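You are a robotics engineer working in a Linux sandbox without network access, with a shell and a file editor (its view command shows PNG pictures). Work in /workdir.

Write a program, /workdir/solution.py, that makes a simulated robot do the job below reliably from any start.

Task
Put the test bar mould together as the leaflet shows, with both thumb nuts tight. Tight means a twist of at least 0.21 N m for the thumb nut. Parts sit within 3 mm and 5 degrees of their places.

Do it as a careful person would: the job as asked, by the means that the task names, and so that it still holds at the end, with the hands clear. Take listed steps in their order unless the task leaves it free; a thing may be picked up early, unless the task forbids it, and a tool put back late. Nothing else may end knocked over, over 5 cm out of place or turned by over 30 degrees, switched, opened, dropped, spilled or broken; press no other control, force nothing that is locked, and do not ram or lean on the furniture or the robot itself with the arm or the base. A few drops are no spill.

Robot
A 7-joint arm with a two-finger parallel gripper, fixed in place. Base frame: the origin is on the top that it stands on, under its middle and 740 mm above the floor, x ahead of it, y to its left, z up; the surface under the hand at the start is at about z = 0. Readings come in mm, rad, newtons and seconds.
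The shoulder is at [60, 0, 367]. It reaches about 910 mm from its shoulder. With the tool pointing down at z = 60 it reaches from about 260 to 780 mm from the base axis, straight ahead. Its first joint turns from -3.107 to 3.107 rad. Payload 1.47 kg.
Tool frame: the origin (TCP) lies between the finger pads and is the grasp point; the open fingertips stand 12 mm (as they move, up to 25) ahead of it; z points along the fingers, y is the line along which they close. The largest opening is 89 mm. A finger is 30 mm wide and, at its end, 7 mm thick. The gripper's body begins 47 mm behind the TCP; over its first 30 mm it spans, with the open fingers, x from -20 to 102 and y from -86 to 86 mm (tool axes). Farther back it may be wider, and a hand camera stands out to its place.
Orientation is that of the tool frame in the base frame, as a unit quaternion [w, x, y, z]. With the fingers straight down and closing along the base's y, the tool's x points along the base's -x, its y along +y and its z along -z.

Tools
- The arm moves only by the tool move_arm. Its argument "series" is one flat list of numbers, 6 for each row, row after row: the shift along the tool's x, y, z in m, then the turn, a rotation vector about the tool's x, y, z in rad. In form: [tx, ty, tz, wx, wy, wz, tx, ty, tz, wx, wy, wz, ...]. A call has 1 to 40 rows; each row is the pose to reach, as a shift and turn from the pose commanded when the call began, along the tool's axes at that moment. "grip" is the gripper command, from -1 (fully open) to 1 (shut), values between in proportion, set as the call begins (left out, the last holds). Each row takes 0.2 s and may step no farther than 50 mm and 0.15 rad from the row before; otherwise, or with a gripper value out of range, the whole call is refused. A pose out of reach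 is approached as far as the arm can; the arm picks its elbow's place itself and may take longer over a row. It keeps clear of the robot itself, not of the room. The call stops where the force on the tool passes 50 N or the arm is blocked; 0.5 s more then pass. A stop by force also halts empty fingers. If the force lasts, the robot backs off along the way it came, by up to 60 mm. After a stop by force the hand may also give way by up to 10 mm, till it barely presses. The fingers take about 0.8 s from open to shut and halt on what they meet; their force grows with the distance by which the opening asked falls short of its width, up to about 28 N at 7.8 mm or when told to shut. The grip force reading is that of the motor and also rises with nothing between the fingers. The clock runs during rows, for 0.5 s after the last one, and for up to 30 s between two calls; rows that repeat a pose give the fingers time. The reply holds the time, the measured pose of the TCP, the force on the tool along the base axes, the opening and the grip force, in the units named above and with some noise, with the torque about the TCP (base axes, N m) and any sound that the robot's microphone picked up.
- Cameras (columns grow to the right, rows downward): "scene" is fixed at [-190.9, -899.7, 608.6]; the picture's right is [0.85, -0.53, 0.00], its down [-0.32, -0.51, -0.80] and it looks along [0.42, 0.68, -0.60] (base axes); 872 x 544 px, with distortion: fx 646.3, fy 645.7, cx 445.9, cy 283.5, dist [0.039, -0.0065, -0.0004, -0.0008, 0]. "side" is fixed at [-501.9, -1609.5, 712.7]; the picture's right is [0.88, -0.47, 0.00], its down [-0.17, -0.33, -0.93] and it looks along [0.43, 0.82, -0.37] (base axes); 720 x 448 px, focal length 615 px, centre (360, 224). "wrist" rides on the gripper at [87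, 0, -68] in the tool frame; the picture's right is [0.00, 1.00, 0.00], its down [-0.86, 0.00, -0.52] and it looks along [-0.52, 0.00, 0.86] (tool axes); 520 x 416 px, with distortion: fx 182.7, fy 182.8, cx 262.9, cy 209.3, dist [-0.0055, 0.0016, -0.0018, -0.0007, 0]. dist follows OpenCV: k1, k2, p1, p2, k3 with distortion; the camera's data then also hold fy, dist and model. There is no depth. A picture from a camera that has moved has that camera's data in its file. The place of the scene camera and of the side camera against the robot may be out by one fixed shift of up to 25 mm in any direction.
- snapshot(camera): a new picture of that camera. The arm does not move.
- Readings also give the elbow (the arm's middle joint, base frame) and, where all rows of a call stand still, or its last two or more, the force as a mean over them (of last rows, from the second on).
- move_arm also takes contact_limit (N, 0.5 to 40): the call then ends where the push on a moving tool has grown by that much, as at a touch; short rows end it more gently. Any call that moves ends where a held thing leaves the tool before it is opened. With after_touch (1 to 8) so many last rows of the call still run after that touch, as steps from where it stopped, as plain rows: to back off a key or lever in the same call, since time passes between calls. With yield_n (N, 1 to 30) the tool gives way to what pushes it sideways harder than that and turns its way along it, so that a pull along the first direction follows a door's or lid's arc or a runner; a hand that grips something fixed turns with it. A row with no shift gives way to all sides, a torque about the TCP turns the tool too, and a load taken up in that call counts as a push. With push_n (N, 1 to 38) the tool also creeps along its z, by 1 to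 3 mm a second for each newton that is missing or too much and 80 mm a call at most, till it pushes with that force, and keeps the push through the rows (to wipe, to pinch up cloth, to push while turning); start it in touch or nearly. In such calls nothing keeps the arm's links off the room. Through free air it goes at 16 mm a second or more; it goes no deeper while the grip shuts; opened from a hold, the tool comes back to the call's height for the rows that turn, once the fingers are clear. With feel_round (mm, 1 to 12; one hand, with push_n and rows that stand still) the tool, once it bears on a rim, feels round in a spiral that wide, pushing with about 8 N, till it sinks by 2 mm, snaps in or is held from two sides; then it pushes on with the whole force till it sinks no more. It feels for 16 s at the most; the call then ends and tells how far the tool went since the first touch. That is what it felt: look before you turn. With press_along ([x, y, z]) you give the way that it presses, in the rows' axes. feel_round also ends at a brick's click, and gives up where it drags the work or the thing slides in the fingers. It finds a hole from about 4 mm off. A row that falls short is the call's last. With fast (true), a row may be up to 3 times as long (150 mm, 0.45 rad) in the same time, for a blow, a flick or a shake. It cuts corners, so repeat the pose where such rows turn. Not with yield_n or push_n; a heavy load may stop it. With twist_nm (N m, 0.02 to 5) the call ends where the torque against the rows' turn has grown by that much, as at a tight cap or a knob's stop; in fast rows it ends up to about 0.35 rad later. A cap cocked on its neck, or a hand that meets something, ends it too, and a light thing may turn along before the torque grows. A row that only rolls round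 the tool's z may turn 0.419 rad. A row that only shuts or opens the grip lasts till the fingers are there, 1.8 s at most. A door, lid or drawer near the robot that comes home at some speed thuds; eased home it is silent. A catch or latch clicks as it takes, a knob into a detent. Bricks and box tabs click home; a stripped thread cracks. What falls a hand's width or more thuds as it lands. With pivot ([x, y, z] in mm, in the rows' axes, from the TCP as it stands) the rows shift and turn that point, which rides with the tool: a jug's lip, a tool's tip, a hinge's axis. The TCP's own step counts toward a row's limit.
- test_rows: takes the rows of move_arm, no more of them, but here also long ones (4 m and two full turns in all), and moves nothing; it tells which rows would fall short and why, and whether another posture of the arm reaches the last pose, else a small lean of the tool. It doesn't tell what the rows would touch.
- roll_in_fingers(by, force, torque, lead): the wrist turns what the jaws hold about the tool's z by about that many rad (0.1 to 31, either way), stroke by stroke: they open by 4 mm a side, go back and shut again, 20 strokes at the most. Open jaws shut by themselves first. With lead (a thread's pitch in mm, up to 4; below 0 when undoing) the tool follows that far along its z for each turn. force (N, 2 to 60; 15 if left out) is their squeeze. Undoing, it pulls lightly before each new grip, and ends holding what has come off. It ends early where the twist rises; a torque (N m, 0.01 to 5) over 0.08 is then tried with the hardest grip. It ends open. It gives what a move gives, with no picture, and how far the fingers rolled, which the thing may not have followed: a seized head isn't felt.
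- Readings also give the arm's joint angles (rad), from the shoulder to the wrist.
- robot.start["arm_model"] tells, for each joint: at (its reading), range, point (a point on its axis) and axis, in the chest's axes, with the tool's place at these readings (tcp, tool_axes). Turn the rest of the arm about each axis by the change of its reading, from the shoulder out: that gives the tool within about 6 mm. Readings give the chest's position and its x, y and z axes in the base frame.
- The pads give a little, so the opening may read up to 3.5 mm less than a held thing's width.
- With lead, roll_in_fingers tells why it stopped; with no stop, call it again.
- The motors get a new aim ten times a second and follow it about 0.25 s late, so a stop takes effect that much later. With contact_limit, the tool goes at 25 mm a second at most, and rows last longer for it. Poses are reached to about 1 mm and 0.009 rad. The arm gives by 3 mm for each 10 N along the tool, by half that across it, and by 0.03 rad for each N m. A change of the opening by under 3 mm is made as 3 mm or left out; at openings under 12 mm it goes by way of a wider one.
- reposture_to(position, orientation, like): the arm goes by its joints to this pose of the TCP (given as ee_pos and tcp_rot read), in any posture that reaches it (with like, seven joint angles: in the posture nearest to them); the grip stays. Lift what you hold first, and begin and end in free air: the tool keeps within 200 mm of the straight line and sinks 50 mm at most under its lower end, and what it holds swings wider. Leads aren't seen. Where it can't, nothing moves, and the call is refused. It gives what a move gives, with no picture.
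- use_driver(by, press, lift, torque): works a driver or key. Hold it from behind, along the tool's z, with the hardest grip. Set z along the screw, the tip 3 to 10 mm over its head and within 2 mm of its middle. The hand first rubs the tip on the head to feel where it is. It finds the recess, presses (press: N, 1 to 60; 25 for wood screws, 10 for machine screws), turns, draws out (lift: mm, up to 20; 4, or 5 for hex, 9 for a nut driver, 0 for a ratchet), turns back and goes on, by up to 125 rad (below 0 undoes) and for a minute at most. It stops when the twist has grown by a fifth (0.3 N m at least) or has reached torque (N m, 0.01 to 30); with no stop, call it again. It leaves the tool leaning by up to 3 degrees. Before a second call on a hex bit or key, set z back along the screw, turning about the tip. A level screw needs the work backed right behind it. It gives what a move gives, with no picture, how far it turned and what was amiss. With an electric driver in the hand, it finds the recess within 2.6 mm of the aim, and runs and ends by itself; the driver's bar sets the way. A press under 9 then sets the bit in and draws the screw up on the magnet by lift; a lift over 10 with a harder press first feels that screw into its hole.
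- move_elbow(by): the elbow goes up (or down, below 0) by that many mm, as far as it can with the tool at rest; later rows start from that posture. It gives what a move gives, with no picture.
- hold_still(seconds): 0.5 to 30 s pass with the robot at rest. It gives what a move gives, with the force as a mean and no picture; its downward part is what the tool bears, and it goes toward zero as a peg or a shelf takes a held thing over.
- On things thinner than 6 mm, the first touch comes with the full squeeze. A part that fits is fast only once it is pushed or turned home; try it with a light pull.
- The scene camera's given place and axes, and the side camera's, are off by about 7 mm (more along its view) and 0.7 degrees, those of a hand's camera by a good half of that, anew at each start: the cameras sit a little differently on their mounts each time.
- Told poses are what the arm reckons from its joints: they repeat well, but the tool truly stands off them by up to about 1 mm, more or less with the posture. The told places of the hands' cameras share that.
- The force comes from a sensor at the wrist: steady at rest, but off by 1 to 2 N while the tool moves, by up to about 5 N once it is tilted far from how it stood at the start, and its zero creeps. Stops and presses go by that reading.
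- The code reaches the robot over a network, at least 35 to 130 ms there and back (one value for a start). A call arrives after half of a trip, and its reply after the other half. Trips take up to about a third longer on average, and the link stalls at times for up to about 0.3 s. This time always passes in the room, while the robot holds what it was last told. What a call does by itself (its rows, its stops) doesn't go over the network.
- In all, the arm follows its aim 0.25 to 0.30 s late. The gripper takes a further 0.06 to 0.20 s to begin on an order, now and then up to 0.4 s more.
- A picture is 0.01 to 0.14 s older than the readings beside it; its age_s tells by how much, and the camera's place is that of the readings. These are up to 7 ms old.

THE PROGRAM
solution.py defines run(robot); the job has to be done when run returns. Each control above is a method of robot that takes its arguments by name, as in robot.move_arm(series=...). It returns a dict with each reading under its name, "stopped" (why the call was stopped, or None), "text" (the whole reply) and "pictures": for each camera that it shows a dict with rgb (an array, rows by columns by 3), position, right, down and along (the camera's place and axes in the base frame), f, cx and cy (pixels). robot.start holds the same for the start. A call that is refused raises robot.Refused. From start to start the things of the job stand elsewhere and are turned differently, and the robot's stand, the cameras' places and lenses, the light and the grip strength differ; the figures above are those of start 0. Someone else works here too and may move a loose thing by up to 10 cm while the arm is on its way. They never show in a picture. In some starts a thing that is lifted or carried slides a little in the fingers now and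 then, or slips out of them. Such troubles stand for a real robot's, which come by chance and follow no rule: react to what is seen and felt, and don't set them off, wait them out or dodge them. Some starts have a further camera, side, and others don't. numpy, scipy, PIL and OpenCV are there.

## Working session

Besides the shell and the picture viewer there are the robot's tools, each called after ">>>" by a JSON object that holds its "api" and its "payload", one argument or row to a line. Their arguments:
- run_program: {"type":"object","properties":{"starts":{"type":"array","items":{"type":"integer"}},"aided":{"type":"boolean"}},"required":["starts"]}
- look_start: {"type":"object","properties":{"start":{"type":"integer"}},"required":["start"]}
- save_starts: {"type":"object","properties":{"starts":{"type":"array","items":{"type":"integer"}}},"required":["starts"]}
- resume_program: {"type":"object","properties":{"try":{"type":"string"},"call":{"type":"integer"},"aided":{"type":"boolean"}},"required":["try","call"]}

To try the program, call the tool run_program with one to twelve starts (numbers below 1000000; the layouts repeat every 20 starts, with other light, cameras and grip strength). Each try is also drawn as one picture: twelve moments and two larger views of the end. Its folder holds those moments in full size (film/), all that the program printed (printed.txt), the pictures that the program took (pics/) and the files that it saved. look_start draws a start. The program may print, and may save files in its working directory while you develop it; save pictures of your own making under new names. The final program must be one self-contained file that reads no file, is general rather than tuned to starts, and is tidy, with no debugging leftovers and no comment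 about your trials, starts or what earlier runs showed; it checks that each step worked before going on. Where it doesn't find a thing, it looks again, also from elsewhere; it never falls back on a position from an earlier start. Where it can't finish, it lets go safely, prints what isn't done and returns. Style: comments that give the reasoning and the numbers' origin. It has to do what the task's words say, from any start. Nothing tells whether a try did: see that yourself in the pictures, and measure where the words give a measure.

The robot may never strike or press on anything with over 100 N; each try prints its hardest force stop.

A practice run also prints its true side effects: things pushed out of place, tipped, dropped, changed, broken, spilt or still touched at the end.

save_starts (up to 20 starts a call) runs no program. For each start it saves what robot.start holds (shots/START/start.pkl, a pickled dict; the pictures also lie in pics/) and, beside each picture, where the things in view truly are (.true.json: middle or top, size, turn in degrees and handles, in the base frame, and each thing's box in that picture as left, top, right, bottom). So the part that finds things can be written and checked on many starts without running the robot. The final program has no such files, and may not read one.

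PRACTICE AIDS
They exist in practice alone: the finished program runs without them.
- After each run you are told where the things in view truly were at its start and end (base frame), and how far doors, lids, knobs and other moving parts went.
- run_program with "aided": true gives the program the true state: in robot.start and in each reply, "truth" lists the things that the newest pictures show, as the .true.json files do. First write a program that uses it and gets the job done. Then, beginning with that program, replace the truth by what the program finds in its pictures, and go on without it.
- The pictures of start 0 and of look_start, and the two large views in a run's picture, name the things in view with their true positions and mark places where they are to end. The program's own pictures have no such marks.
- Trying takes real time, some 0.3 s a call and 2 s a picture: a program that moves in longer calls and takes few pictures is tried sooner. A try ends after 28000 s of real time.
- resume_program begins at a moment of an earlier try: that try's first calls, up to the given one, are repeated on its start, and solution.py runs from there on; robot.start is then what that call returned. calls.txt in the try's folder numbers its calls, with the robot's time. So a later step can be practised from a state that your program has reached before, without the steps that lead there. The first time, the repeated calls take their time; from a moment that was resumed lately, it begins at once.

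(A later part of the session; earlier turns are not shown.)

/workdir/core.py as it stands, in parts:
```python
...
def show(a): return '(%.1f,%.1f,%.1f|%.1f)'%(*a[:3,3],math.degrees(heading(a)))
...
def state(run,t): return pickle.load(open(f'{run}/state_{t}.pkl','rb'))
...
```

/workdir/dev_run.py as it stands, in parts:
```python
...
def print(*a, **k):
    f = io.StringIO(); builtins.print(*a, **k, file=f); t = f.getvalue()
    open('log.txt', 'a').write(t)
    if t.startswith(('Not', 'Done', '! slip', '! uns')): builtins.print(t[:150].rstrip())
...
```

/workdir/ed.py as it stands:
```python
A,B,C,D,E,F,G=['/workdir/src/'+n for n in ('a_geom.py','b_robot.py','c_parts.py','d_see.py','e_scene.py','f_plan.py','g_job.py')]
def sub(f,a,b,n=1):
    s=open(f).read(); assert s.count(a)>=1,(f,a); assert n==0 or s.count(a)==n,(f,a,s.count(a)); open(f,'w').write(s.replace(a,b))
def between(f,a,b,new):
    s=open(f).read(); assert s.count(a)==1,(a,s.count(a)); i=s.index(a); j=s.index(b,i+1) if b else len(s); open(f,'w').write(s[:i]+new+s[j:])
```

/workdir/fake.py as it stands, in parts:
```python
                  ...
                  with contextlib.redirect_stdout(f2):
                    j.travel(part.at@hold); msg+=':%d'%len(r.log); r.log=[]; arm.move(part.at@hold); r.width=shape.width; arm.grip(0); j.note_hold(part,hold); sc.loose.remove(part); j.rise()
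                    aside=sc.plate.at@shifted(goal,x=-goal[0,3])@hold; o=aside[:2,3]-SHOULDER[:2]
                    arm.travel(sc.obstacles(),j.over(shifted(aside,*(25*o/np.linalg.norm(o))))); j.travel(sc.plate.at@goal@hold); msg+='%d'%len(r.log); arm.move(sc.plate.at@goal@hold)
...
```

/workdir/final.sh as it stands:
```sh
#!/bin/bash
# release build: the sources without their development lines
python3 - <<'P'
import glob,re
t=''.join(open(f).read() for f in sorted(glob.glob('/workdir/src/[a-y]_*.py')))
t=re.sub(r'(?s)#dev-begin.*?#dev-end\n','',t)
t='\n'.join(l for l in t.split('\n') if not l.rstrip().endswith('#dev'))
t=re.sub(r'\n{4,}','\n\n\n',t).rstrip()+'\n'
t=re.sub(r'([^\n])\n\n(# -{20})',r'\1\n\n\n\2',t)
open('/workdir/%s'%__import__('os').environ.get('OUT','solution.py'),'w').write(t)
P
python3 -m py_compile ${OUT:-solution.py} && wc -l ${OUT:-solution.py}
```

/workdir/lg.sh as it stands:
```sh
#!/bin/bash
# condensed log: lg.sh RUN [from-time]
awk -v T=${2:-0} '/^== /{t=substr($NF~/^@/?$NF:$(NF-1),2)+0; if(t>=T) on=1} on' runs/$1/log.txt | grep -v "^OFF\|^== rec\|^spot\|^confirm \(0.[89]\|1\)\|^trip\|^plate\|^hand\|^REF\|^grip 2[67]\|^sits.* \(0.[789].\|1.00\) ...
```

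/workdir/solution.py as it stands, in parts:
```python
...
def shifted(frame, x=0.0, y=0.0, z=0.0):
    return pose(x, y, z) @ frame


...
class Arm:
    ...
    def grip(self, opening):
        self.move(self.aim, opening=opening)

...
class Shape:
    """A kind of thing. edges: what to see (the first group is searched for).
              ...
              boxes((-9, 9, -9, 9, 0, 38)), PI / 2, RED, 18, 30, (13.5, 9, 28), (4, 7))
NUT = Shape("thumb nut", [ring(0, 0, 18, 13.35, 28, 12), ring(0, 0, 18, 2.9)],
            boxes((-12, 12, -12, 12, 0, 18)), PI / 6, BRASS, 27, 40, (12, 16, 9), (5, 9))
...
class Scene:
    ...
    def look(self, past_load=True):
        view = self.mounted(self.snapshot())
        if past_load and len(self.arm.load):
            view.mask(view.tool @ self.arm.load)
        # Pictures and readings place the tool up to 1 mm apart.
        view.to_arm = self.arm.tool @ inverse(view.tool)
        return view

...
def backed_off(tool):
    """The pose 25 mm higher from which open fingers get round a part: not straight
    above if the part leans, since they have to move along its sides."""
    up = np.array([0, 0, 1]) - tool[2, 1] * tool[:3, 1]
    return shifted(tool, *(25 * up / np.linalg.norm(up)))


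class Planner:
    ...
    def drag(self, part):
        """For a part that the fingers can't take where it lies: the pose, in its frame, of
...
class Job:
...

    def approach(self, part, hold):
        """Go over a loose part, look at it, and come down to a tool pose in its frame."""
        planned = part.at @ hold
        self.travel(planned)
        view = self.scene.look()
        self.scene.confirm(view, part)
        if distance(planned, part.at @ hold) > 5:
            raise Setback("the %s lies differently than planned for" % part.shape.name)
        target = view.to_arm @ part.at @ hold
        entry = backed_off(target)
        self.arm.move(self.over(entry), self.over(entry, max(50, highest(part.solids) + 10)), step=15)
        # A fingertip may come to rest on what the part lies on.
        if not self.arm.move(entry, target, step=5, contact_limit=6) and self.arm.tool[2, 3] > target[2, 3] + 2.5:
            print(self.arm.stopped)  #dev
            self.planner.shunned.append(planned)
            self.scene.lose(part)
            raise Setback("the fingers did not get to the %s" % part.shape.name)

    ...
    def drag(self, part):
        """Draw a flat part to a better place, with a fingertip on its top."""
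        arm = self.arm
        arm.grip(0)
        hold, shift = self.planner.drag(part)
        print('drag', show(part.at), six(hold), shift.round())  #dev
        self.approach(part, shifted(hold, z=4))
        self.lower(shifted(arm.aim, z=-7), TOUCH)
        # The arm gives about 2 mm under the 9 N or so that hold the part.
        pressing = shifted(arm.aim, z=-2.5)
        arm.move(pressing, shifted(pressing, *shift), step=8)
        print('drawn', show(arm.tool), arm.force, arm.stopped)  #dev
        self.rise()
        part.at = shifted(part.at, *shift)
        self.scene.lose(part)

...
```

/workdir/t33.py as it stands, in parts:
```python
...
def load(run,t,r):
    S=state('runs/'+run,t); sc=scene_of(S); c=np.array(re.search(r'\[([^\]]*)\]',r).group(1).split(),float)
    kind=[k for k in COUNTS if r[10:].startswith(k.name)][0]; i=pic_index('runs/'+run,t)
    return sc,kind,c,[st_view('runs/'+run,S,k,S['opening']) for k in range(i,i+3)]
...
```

```bash
cd /workdir && python - <<'E'
import glob,pickle
for f in sorted(glob.glob('runs/053_start174/rec_*.pkl'),key=lambda f:float(f.split('_')[-1][:-4])):
    T=pickle.load(open(f,'rb'))[-1]
    print(f.split('_')[-1],[(t['centre'],t['yaw']) for X in T for t in X if 'leaf' in t['name']])
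from core import *
S=state('runs/053_start174',1566.1); print(show(S['one'][1][1]))
E
W=150 ./lg.sh 053_start174 | sed 's/AIM[^|]*|//' | grep -E "^(==|TA|!|inject|plan|drag|SHORT)" | cut -c1-140 | sed -n 1,75p
```

```text
111.3.pkl [([475.0, -173.0, 133.0], -96.0), ([475.0, -173.0, 133.0], -96.0), ([475.0, -173.0, 133.0], -96.0)]
532.5.pkl [([475.0, -173.0, 133.0], -96.0), ([475.0, -173.0, 133.0], -96.0), ([475.0, -173.0, 133.0], -96.0)]
602.8.pkl [([475.0, -173.0, 133.0], -96.0), ([475.0, -173.0, 133.0], -96.0), ([475.0, -173.0, 133.0], -96.0)]
669.9.pkl [([475.0, -173.0, 133.0], -96.0), ([475.0, -173.0, 133.0], -96.0), ([475.0, -173.0, 133.0], -96.0)]
735.0.pkl [([475.0, -173.0, 133.0], -96.0), ([475.0, -173.0, 133.0], -96.0), ([475.0, -173.0, 133.0], -96.0)]
777.3.pkl [([475.0, -173.0, 133.0], -96.0), ([475.0, -173.0, 133.0], -96.0)]
805.9.pkl [([475.0, -173.0, 133.0], -96.0), ([475.0, -173.0, 133.0], -96.0), ([475.0, -173.0, 133.0], -96.0)]
869.8.pkl [([475.0, -173.0, 133.0], -96.0), ([475.0, -173.0, 133.0], -96.0), ([475.0, -173.0, 133.0], -96.0)]
936.0.pkl [([475.0, -173.0, 133.0], -96.0), ([475.0, -173.0, 133.0], -96.0), ([475.0, -173.0, 133.0], -96.0)]
1009.4.pkl [([475.0, -173.0, 133.0], -96.0), ([475.0, -173.0, 133.0], -96.0), ([475.0, -173.0, 133.0], -96.0)]
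1084.5.pkl [([475.0, -173.0, 133.0], -96.0), ([475.0, -173.0, 133.0], -96.0), ([475.0, -173.0, 133.0], -96.0)]
1166.2.pkl [([475.0, -173.0, 133.0], -96.0), ([475.0, -173.0, 133.0], -96.0), ([475.0, -173.0, 133.0], -96.0)]
1428.8.pkl [([475.0, -173.0, 133.0], -96.0), ([475.0, -173.0, 133.0], -96.0)]
1578.0.pkl [([475.0, -173.0, 133.0], -96.0), ([475.0, -173.0, 133.0], -96.0)]
1633.6.pkl [([475.0, -173.0, 133.0], -96.0), ([475.0, -173.0, 133.0], -96.0), ([475.0, -173.0, 133.0], -96.0)]
1673.8.pkl [([475.0, -173.0, 133.0], -96.0), ([475.0, -173.0, 133.0], -96.0), ([475.0, -173.0, 133.0], -96.0)]
1717.2.pkl [([475.0, -173.0, 133.0], -96.0), ([475.0, -173.0, 133.0], -96.0), ([475.0, -173.0, 133.0], -96.0)]
1773.8.pkl [([475.0, -173.0, 133.0], -96.0), ([475.0, -173.0, 133.0], -96.0), ([475.0, -173.0, 133.0], -96.0)]
1825.6.pkl [([475.0, -173.0, 133.0], -96.0), ([475.0, -173.0, 133.0], -96.0)]
1873.6.pkl [([475.0, -173.0, 133.0], -96.0), ([475.0, -173.0, 133.0], -96.0)]
1925.4.pkl [([475.0, -173.0, 133.0], -96.0), ([475.0, -173.0, 133.0], -96.0)]
1973.3.pkl [([475.0, -173.0, 133.0], -96.0), ([475.0, -173.0, 133.0], -96.0)]
2026.1.pkl [([475.0, -173.0, 133.0], -96.0), ([475.0, -173.0, 133.0], -96.0), ([475.0, -173.0, 133.0], -96.0)]
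2073.8.pkl [([475.0, -173.0, 133.0], -96.0), ([475.0, -173.0, 133.0], -96.0)]
(372.5,-164.4,-0.0|-94.3)
== end bar @53.5 
plan 0.7 end bar (333.3,211.4,0.0|3.5) [1.75 0 -30.38|0 -0.150 0] (77.0,0.0,18.0|90.0) 0
inject end bar [0 0] [324.  17.  90.] in plate [-69.  85.]
TA: the part has left the fingers
== setback @97.7 
! dropped end bar [323.  18.  90.]
plan 1.1 end bar (317.0,-23.8,16.9|178.0) [9.75 0 -30.38|0.235 0 -3.133] (77.0,0.0,18.0|90.0) 0
== end bar @177.0 
plan 5.5 end bar (210.9,109.6,0.0|5.5) [1.78 0 -36.38|0.235 0 -3.133] (-77.0,0.0,18.0|-90.0) 0
== inspect @230.2 
== divider @252.4 
plan 11.5 divider (95.3,-272.6,11.5|-106.8) [1.02 0 -41.64|0 -0.150 0] (0.0,-52.0,33.0|0.0) 0
== divider @315.1 
plan 3.6 divider (126.2,-281.8,11.5|-106.8) [3.94 0 -38.84|0 -0.500 0] (0.0,-26.0,18.0|0.0) 0
== divider @370.3 
plan 3.9 divider (156.9,-291.3,11.5|-106.9) [20.95 0 -43.00|0 -0.300 0] (0.0,0.0,18.0|0.0) 0
== divider @427.7 
plan 2.2 divider (187.7,-300.5,11.5|-106.9) [10.24 0 -38.00|0 -0.300 0] (0.0,26.0,18.0|0.0) 0
== divider @479.2 1
plan 1.8 divider (218.5,-309.9,11.5|73.1) [-1.82 0 -36.64|0 0.150 0] (0.0,52.0,18.0|180.0) 0
inject divider [0 0] [ 322. -102.   88.] in plate [51. 83.]
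TA: the part has left the fingers
== setback @513.8 
! dropped divider [ 323. -102.   88.]
drag (342.4,-82.3,0.3|79.5) [4.22 -0.48 34.20|3.056 -0.155 0.626] [11. 11.]
drag (351.7,-73.7,0.3|79.4) [4.23 -0.31 34.20|3.065 -0.097 0.629] [ 0. 15.]
drag (351.2,-59.8,0.3|79.6) [4.24 -0.13 34.20|3.075 -0.032 0.630] [ -0. -15.]
drag (352.1,-74.5,0.0|79.7) [4.36 -0.30 34.18|3.064 -0.107 0.621] [ 0. 15.]
drag (353.3,-61.5,0.0|79.9) [4.37 -0.13 34.18|3.073 -0.047 0.623] [ 0. 35.]
drag (353.7,-28.8,0.0|80.2) [-4.36 -0.32 34.18|0.099 -2.740 0.020] [  0. 170.]
plan 2.0 divider on its side (354.0,139.8,0.0|-99.3) [-13.21 0 -25.38|0 1.120 0] (-53.5,49.0,83.0|90.0) 0
plan 2.0 divider on end (292.6,2.1,18.8|91.0) [-19.37 0 -75.95|0 1.000 0] (-186.2,185.6,11.0|-71.5) 0
TA: no way was found to take the divider
== setback @1155.3 
plan 1.8 divider (424.7,196.4,0.0|-90.3) [-1.82 0 -36.64|0 0.150 0] (0.0,52.0,18.0|180.0) 0
== inspect @1247.9 
== stop block @1262.1 
plan 2.2 stop block (285.1,-332.2,-0.0|-92.5) [2.06 0 -57.32|0 -0.300 0] (40.0,-39.0,18.0|90.0) 0
== stop block @1295.8 
plan 2.7 stop block (257.7,-453.3,-0.0|-39.1) [2.70 0 -58.13|0 -0.500 0] (15.0,-13.0,18.0|0.0) 0
== stop block @1329.5 
plan 2.7 stop block (301.1,-442.8,-0.0|-71.3) [2.70 0 -58.13|0 -0.500 0] (-10.0,13.0,18.0|0.0) 0
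== inspect @1362.5 
== clamp strap @1373.1 
plan 2.3 clamp strap (278.8,382.5,0.0|19.5) [1.41 0 -28.08|0 -0.150 0] (77.0,0.0,40.0|90.0) 0
TA: the part has left the fingers
== setback @1407.6 
! dropped clamp strap [256. -94.  86.]
plan 5.5 clamp strap (266.0,-87.6,39.9|29.7) [41.41 0 -28.08|0 -0.150 0] (77.0,0.0,40.0|90.0) 0
== clamp strap @1483.4 
plan 6.3 clamp strap (106.3,272.3,-0.0|-1.4) [56.41 0 -28.08|0 -0.150 0] (-77.0,0.0,40.0|90.0) 0
== inspect @1523.3 
== thumb nut @1533.3 
plan 2.2 thumb nut (172.1,-461.9,0.0|-70.0) [1.84 0 -32.78|0 -0.150 0] (77.0,0.0,56.0|60.0) 0
inject thumb nut [0 0] [254. -94.  85.] in plate [43. 15.]
TA: the part has left the fingers
== setback @1566.1 
! dropped thumb nut [253. -95.  85.]
drag (254.1,-96.2,34.0|0.9) [2.20 -3.88 46.18|1.450 -2.378 0.294] [11. 11.]
TA: a part is no longer where it was
== setback @1614.2 
drag (254.2,-96.2,34.1|-3.7) [2.52 -4.03 46.18|1.548 -2.323 0.314] [11. 11.]
TA: a part is no longer where it was
== setback @1658.5 
drag (254.2,-96.1,34.1|11.9) [1.50 -3.43 46.18|1.210 -2.493 0.245] [-14.   6.]
TA: a part is no longer where it was
== setback @1701.6 
drag (254.2,-96.0,33.9|-2.2) [2.42 -3.99 46.18|1.518 -2.340 0.308] [11. 11.]
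TA: a part is no longer where it was
== setback @1755.7 
drag (254.3,-95.9,34.0|21.5) [7.43 2.94 46.18|-2.748 -1.062 -0.557] [-14.   6.]
TA: a part is no longer where it was
== setback @1807.9 
drag (254.2,-96.2,33.8|18.8) [7.30 3.08 46.18|-2.716 -1.122 -0.551] [-14.   6.]
TA: a part is no longer where it was
```

```bash
cd /workdir && sed -n '/^class Arm/,$p' src/b_robot.py | sed -n 1,150p
```

```text
class Arm:
    """Moves in the base frame. `aim` is the pose last commanded, `tool` the one read,
    `load` the boxes of what is held, in the tool frame, and `width` its width.
    `shunned` lists postures from which the arm could not go on. `table` is the
    outline of what is known to be table, `fixtures` the boxes that the forearm may meet."""

    def __init__(self, robot):
        self.robot = robot
        self.limits = np.array(robot.start["arm_model"]["range"], float)
        self.load, self.width, self.shunned, self.table, self.fixtures = boxes(), 0.0, [], None, SLAB
        self.read(robot.start)
        self.aim, self.adrift = self.tool, False

    def read(self, reply):
        self.tool = np.eye(4)
        self.tool[:3, :3] = Rotation.from_quat(np.roll(reply["tcp_rot"], -1)).as_matrix()
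        self.tool[:3, 3] = reply["ee_pos"]
        self.joints = np.array(reply["joint angles"], float)
        self.force = np.array(reply["force"], float)
        self.torque = np.array(reply["torque"], float)
        self.opening = reply["finger_gap"]
        self.stopped = reply["stopped"]
        if self.has_lost_load():
            self.aim, self.adrift = self.tool, True
            raise Setback("the part has left the fingers")

    def has_lost_load(self):
        return self.opening < self.width - PAD_GIVE

    def carried(self):
        return joined(hand_boxes(self.opening), self.load)

    def series(self, rows):
        units = [1e-3, 1e-3, 1e-3, 1, 1, 1]
        return [float(v) for row in rows for v in untwist(inverse(self.aim) @ row) * units]

    def move(self, *goals, step=30.0, turn=0.13, opening=None, **options):
        """Straight lines through the goals, a step or a turn every 0.2 s; True if
        nothing stopped the call."""
        rows = steps_through([self.aim, *goals], step, turn)
        if opening is not None:
            options["grip"] = float(np.clip(1 - 2 * opening / FULL_OPENING, -1, 1))
        # A call's rows are turns from its start, which have to keep under half a turn.
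        most = min(36, int(3.1 / turn))
        while rows:
            now, rows = rows[:most], rows[most:]
            self.read(self.robot.move_arm(series=self.series(now), **options))
            if self.stopped:
                self.aim = self.aim_after_stop(now[-1])
                return False
            self.aim = now[-1]
            force = np.linalg.norm(self.force)
            lag = max(distance(self.aim, self.tool) / 6, angle_between(self.aim, self.tool) / 0.05)
            if self.adrift:
                self.aim, self.adrift = self.tool, opening is None
            # A row that falls short ends the call without a stop. A light load makes the tool lag a little.
            elif lag > 1 + min(force, 12) / 12:
                print('SHORT', self.joints.round(2), six(inverse(self.aim) @ self.tool), self.force)  #dev
                # If instead it gave way to something, which takes 20 N, the aim stands.
                if force < 16:
                    self.aim = self.tool
                    self.shunned.append(self.joints)
                raise Setback("the arm fell short of a pose")
        return True

    def aim_after_stop(self, goal):
        way = goal[:3, 3] - self.aim[:3, 3]
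        if "row's line" not in self.stopped or np.linalg.norm(way) < 0.01:
            return self.tool
        return blend(self.aim, goal, way @ (self.tool[:3, 3] - self.aim[:3, 3]) / (way @ way))

    def grip(self, opening):
        self.move(self.aim, opening=opening)

    def feel(self, radius, push):
        """Press straight down and feel round for a hole."""
        self.read(self.robot.move_arm(series=[0.0] * 18, push_n=push, feel_round=radius,
                                      press_along=(-self.aim[2, :3]).tolist()))
        # The pose now commanded shows only once the fingers have let go.
        self.aim, self.adrift = self.tool, True

    def strain(self, *tools):
        """The cost of the best posture for going straight through some poses;
        infinite if one is out of reach."""
        return postures_along(tools, self.limits, self.fixtures)[1].min(initial=math.inf)

    def verdict(self, *goals):
        return self.robot.test_rows(series=self.series(goals))["text"]

    def can_move(self, *goals):
        """The robot's own word on whether it gets there in straight lines."""
        return "every row is in reach" in self.verdict(*goals)

    def allows(self, tool):
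        """Its word on whether some posture holds this pose clear of itself."""
        verdict = self.verdict(tool)
        return "every row is in reach" in verdict or "another posture" in verdict

    def choices(self, line):
        """The postures to begin a line of poses with, and their costs."""
        q, cost = postures_along(line, self.limits, self.fixtures)
        for joints in self.shunned:
            cost[np.abs(q - joints)[:, :6].max(1) < 0.6] += 6
        return q, cost

    def travel(self, obstacles, goal, *onward):
        """Go through free air, and arrive in a posture from which the arm can go
        straight on through the onward poses."""
        line, trip = [goal, *onward], Trip(self, obstacles)
        q, cost = self.choices(line)
        # A short way is gone straight, if the present posture is about as good as any.
        if (len(q) and distance(self.aim, goal) < 60 and angle_between(self.aim, goal) < 0.2
                and cost[np.linalg.norm(q - self.joints, axis=1).argmin()] < cost.min() + 2 and self.slide(trip, line)):
            return
        for _ in range(8):
            path = trip.plan(line)
            if path is None:
                break
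            if all(self.follow(trip, posture) for posture in path):
                if not onward or self.can_move(*onward):
                    return
                print('SHUN', self.joints.round(1), self.verdict(*onward)[30:130])  #dev
                self.shunned.append(self.joints)
                trip.refused = np.vstack([trip.refused, path[-1]])
            elif distance(self.aim, goal) < 120 and self.slide(trip, line):
                return
        print('joints', self.joints.round(2))  #dev
        raise Setback("no clear way to %s" % goal[:3, 3].round())

    def slide(self, trip, line):
        """Go straight to the start of a line, if that is clear and the robot says that it can go on."""
        tools = np.array([blend(self.aim, line[0], share) for share in np.linspace(0, 1, 9)])
        return trip.clear(tools) and self.can_move(*line) and self.move(line[0], step=15)

    def follow(self, trip, posture):
        """Sweep to a posture in pieces, so that the robot keeps to the way that was
        checked; False if it refuses one. With a load, it takes no piece that tips
        the tool by over 0.35 rad. A piece lasts about a second, so loaded ones are
        kept to 55 mm: a part that falls at that pace doesn't tumble far."""
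        path = np.linspace(self.joints, posture, 200)
        tools = forward(path)[0]
        tipping, length = (np.linalg.norm(np.diff(row, axis=0), axis=1) for row in (tools[:, 2, :3], tools[:, :3, 3]))
        pace = np.abs((path[1] - path[0]) * Trip.WEIGHTS).max() / (0.6 if trip.loaded else 1.5)
        progress = np.cumsum(np.maximum(np.maximum(tipping / 0.3, pace), trip.loaded * length / 55))
        count = math.ceil(progress[-1])
        for k in [*np.searchsorted(progress, progress[-1] * np.arange(1, count) / count) + 1, -1]:
            try:
                self.go(tools[k], path[k])
            except self.robot.Refused:
                trip.refused = np.vstack([trip.refused, path[k]])
```

```bash
cd /workdir && python - <<'E'
from ed import *
sub(G,'''    def approach(self, part, hold):
        """Go over a loose part, look at it, and come down to a tool pose in its frame."""''','''    def approach(self, part, hold, shut=False):
        """Go over a loose part, look at it, and come down to a tool pose in its frame.
        Shut fingers would hide a small part, so they shut only after the look."""''')
sub(G,'''        target = view.to_arm @ part.at @ hold
        entry = backed_off(target)
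''','''        if shut:
            self.arm.grip(0)
        target = view.to_arm @ part.at @ hold
        entry = backed_off(target)
''')
sub(G,'''        arm.grip(0)
        hold, shift = self.planner.drag(part)''','''        hold, shift = self.planner.drag(part)''')
sub(G,'''self.approach(part, shifted(hold, z=4))''','''self.approach(part, shifted(hold, z=4), shut=True)''')
sub(C,'''NUT = Shape("thumb nut",''','''# The shallowest hold is for a nut whose head rests on two dividers.
NUT = Shape("thumb nut",''')
E
./final.sh; awk 'length>120' solution.py; (timeout 280 python fake.py 14 5 > o1.txt 2>&1 &  timeout 280 python fake.py 13 17 > o2.txt 2>&1; wait); cat o1.txt o2.txt
```

```text
2275 solution.py
14 76 bar1:28/0s bar5:311[160]/1s div12:59/0s div4:48/0s div4:15/0s div2:16/0s div2:16/0s blo2:16/0s blo3:18/0s blo3:18/0s str2:312/0s str6:111/0s nut0:310/0s s-0.3/2.8 nut1:111/0s s1.3/2.8
5 31 bar2:25/0s bar6:26/0s div0:36/0s div1:15/0s div2:15/0s div2:25/0s div1:25/0s blo1:110/0s blo2:26/0s blo2:29/0s str2:27/0s str NOPLAN nut0:112/0s s-1.8/2.8 nut0:19/0s s-1.8/2.8
13 49 bar1:14/0s bar2:19/0s div0:24/0s div1:14/0s div2:14/0s div2:15/0s div1:14/0s blo1:17/0s blo2:16/0s blo3:27/0s str2:49/0s str4:29/0s nut0:37/0s s-1.8/2.8 nut2:210/0s s-1.8/2.8
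17 86 bar1:27/0s bar1:15/0s div9:15/0s div2:15/0s div3:16/0s div4:15/0s div7:28/0s blo2:110/0s blo3:17/0s blo13:311/1s str3:411/0s str2:18/0s nut1:211/0s s1.3/2.8 nut0:113/0s s-1.8/2.8
```

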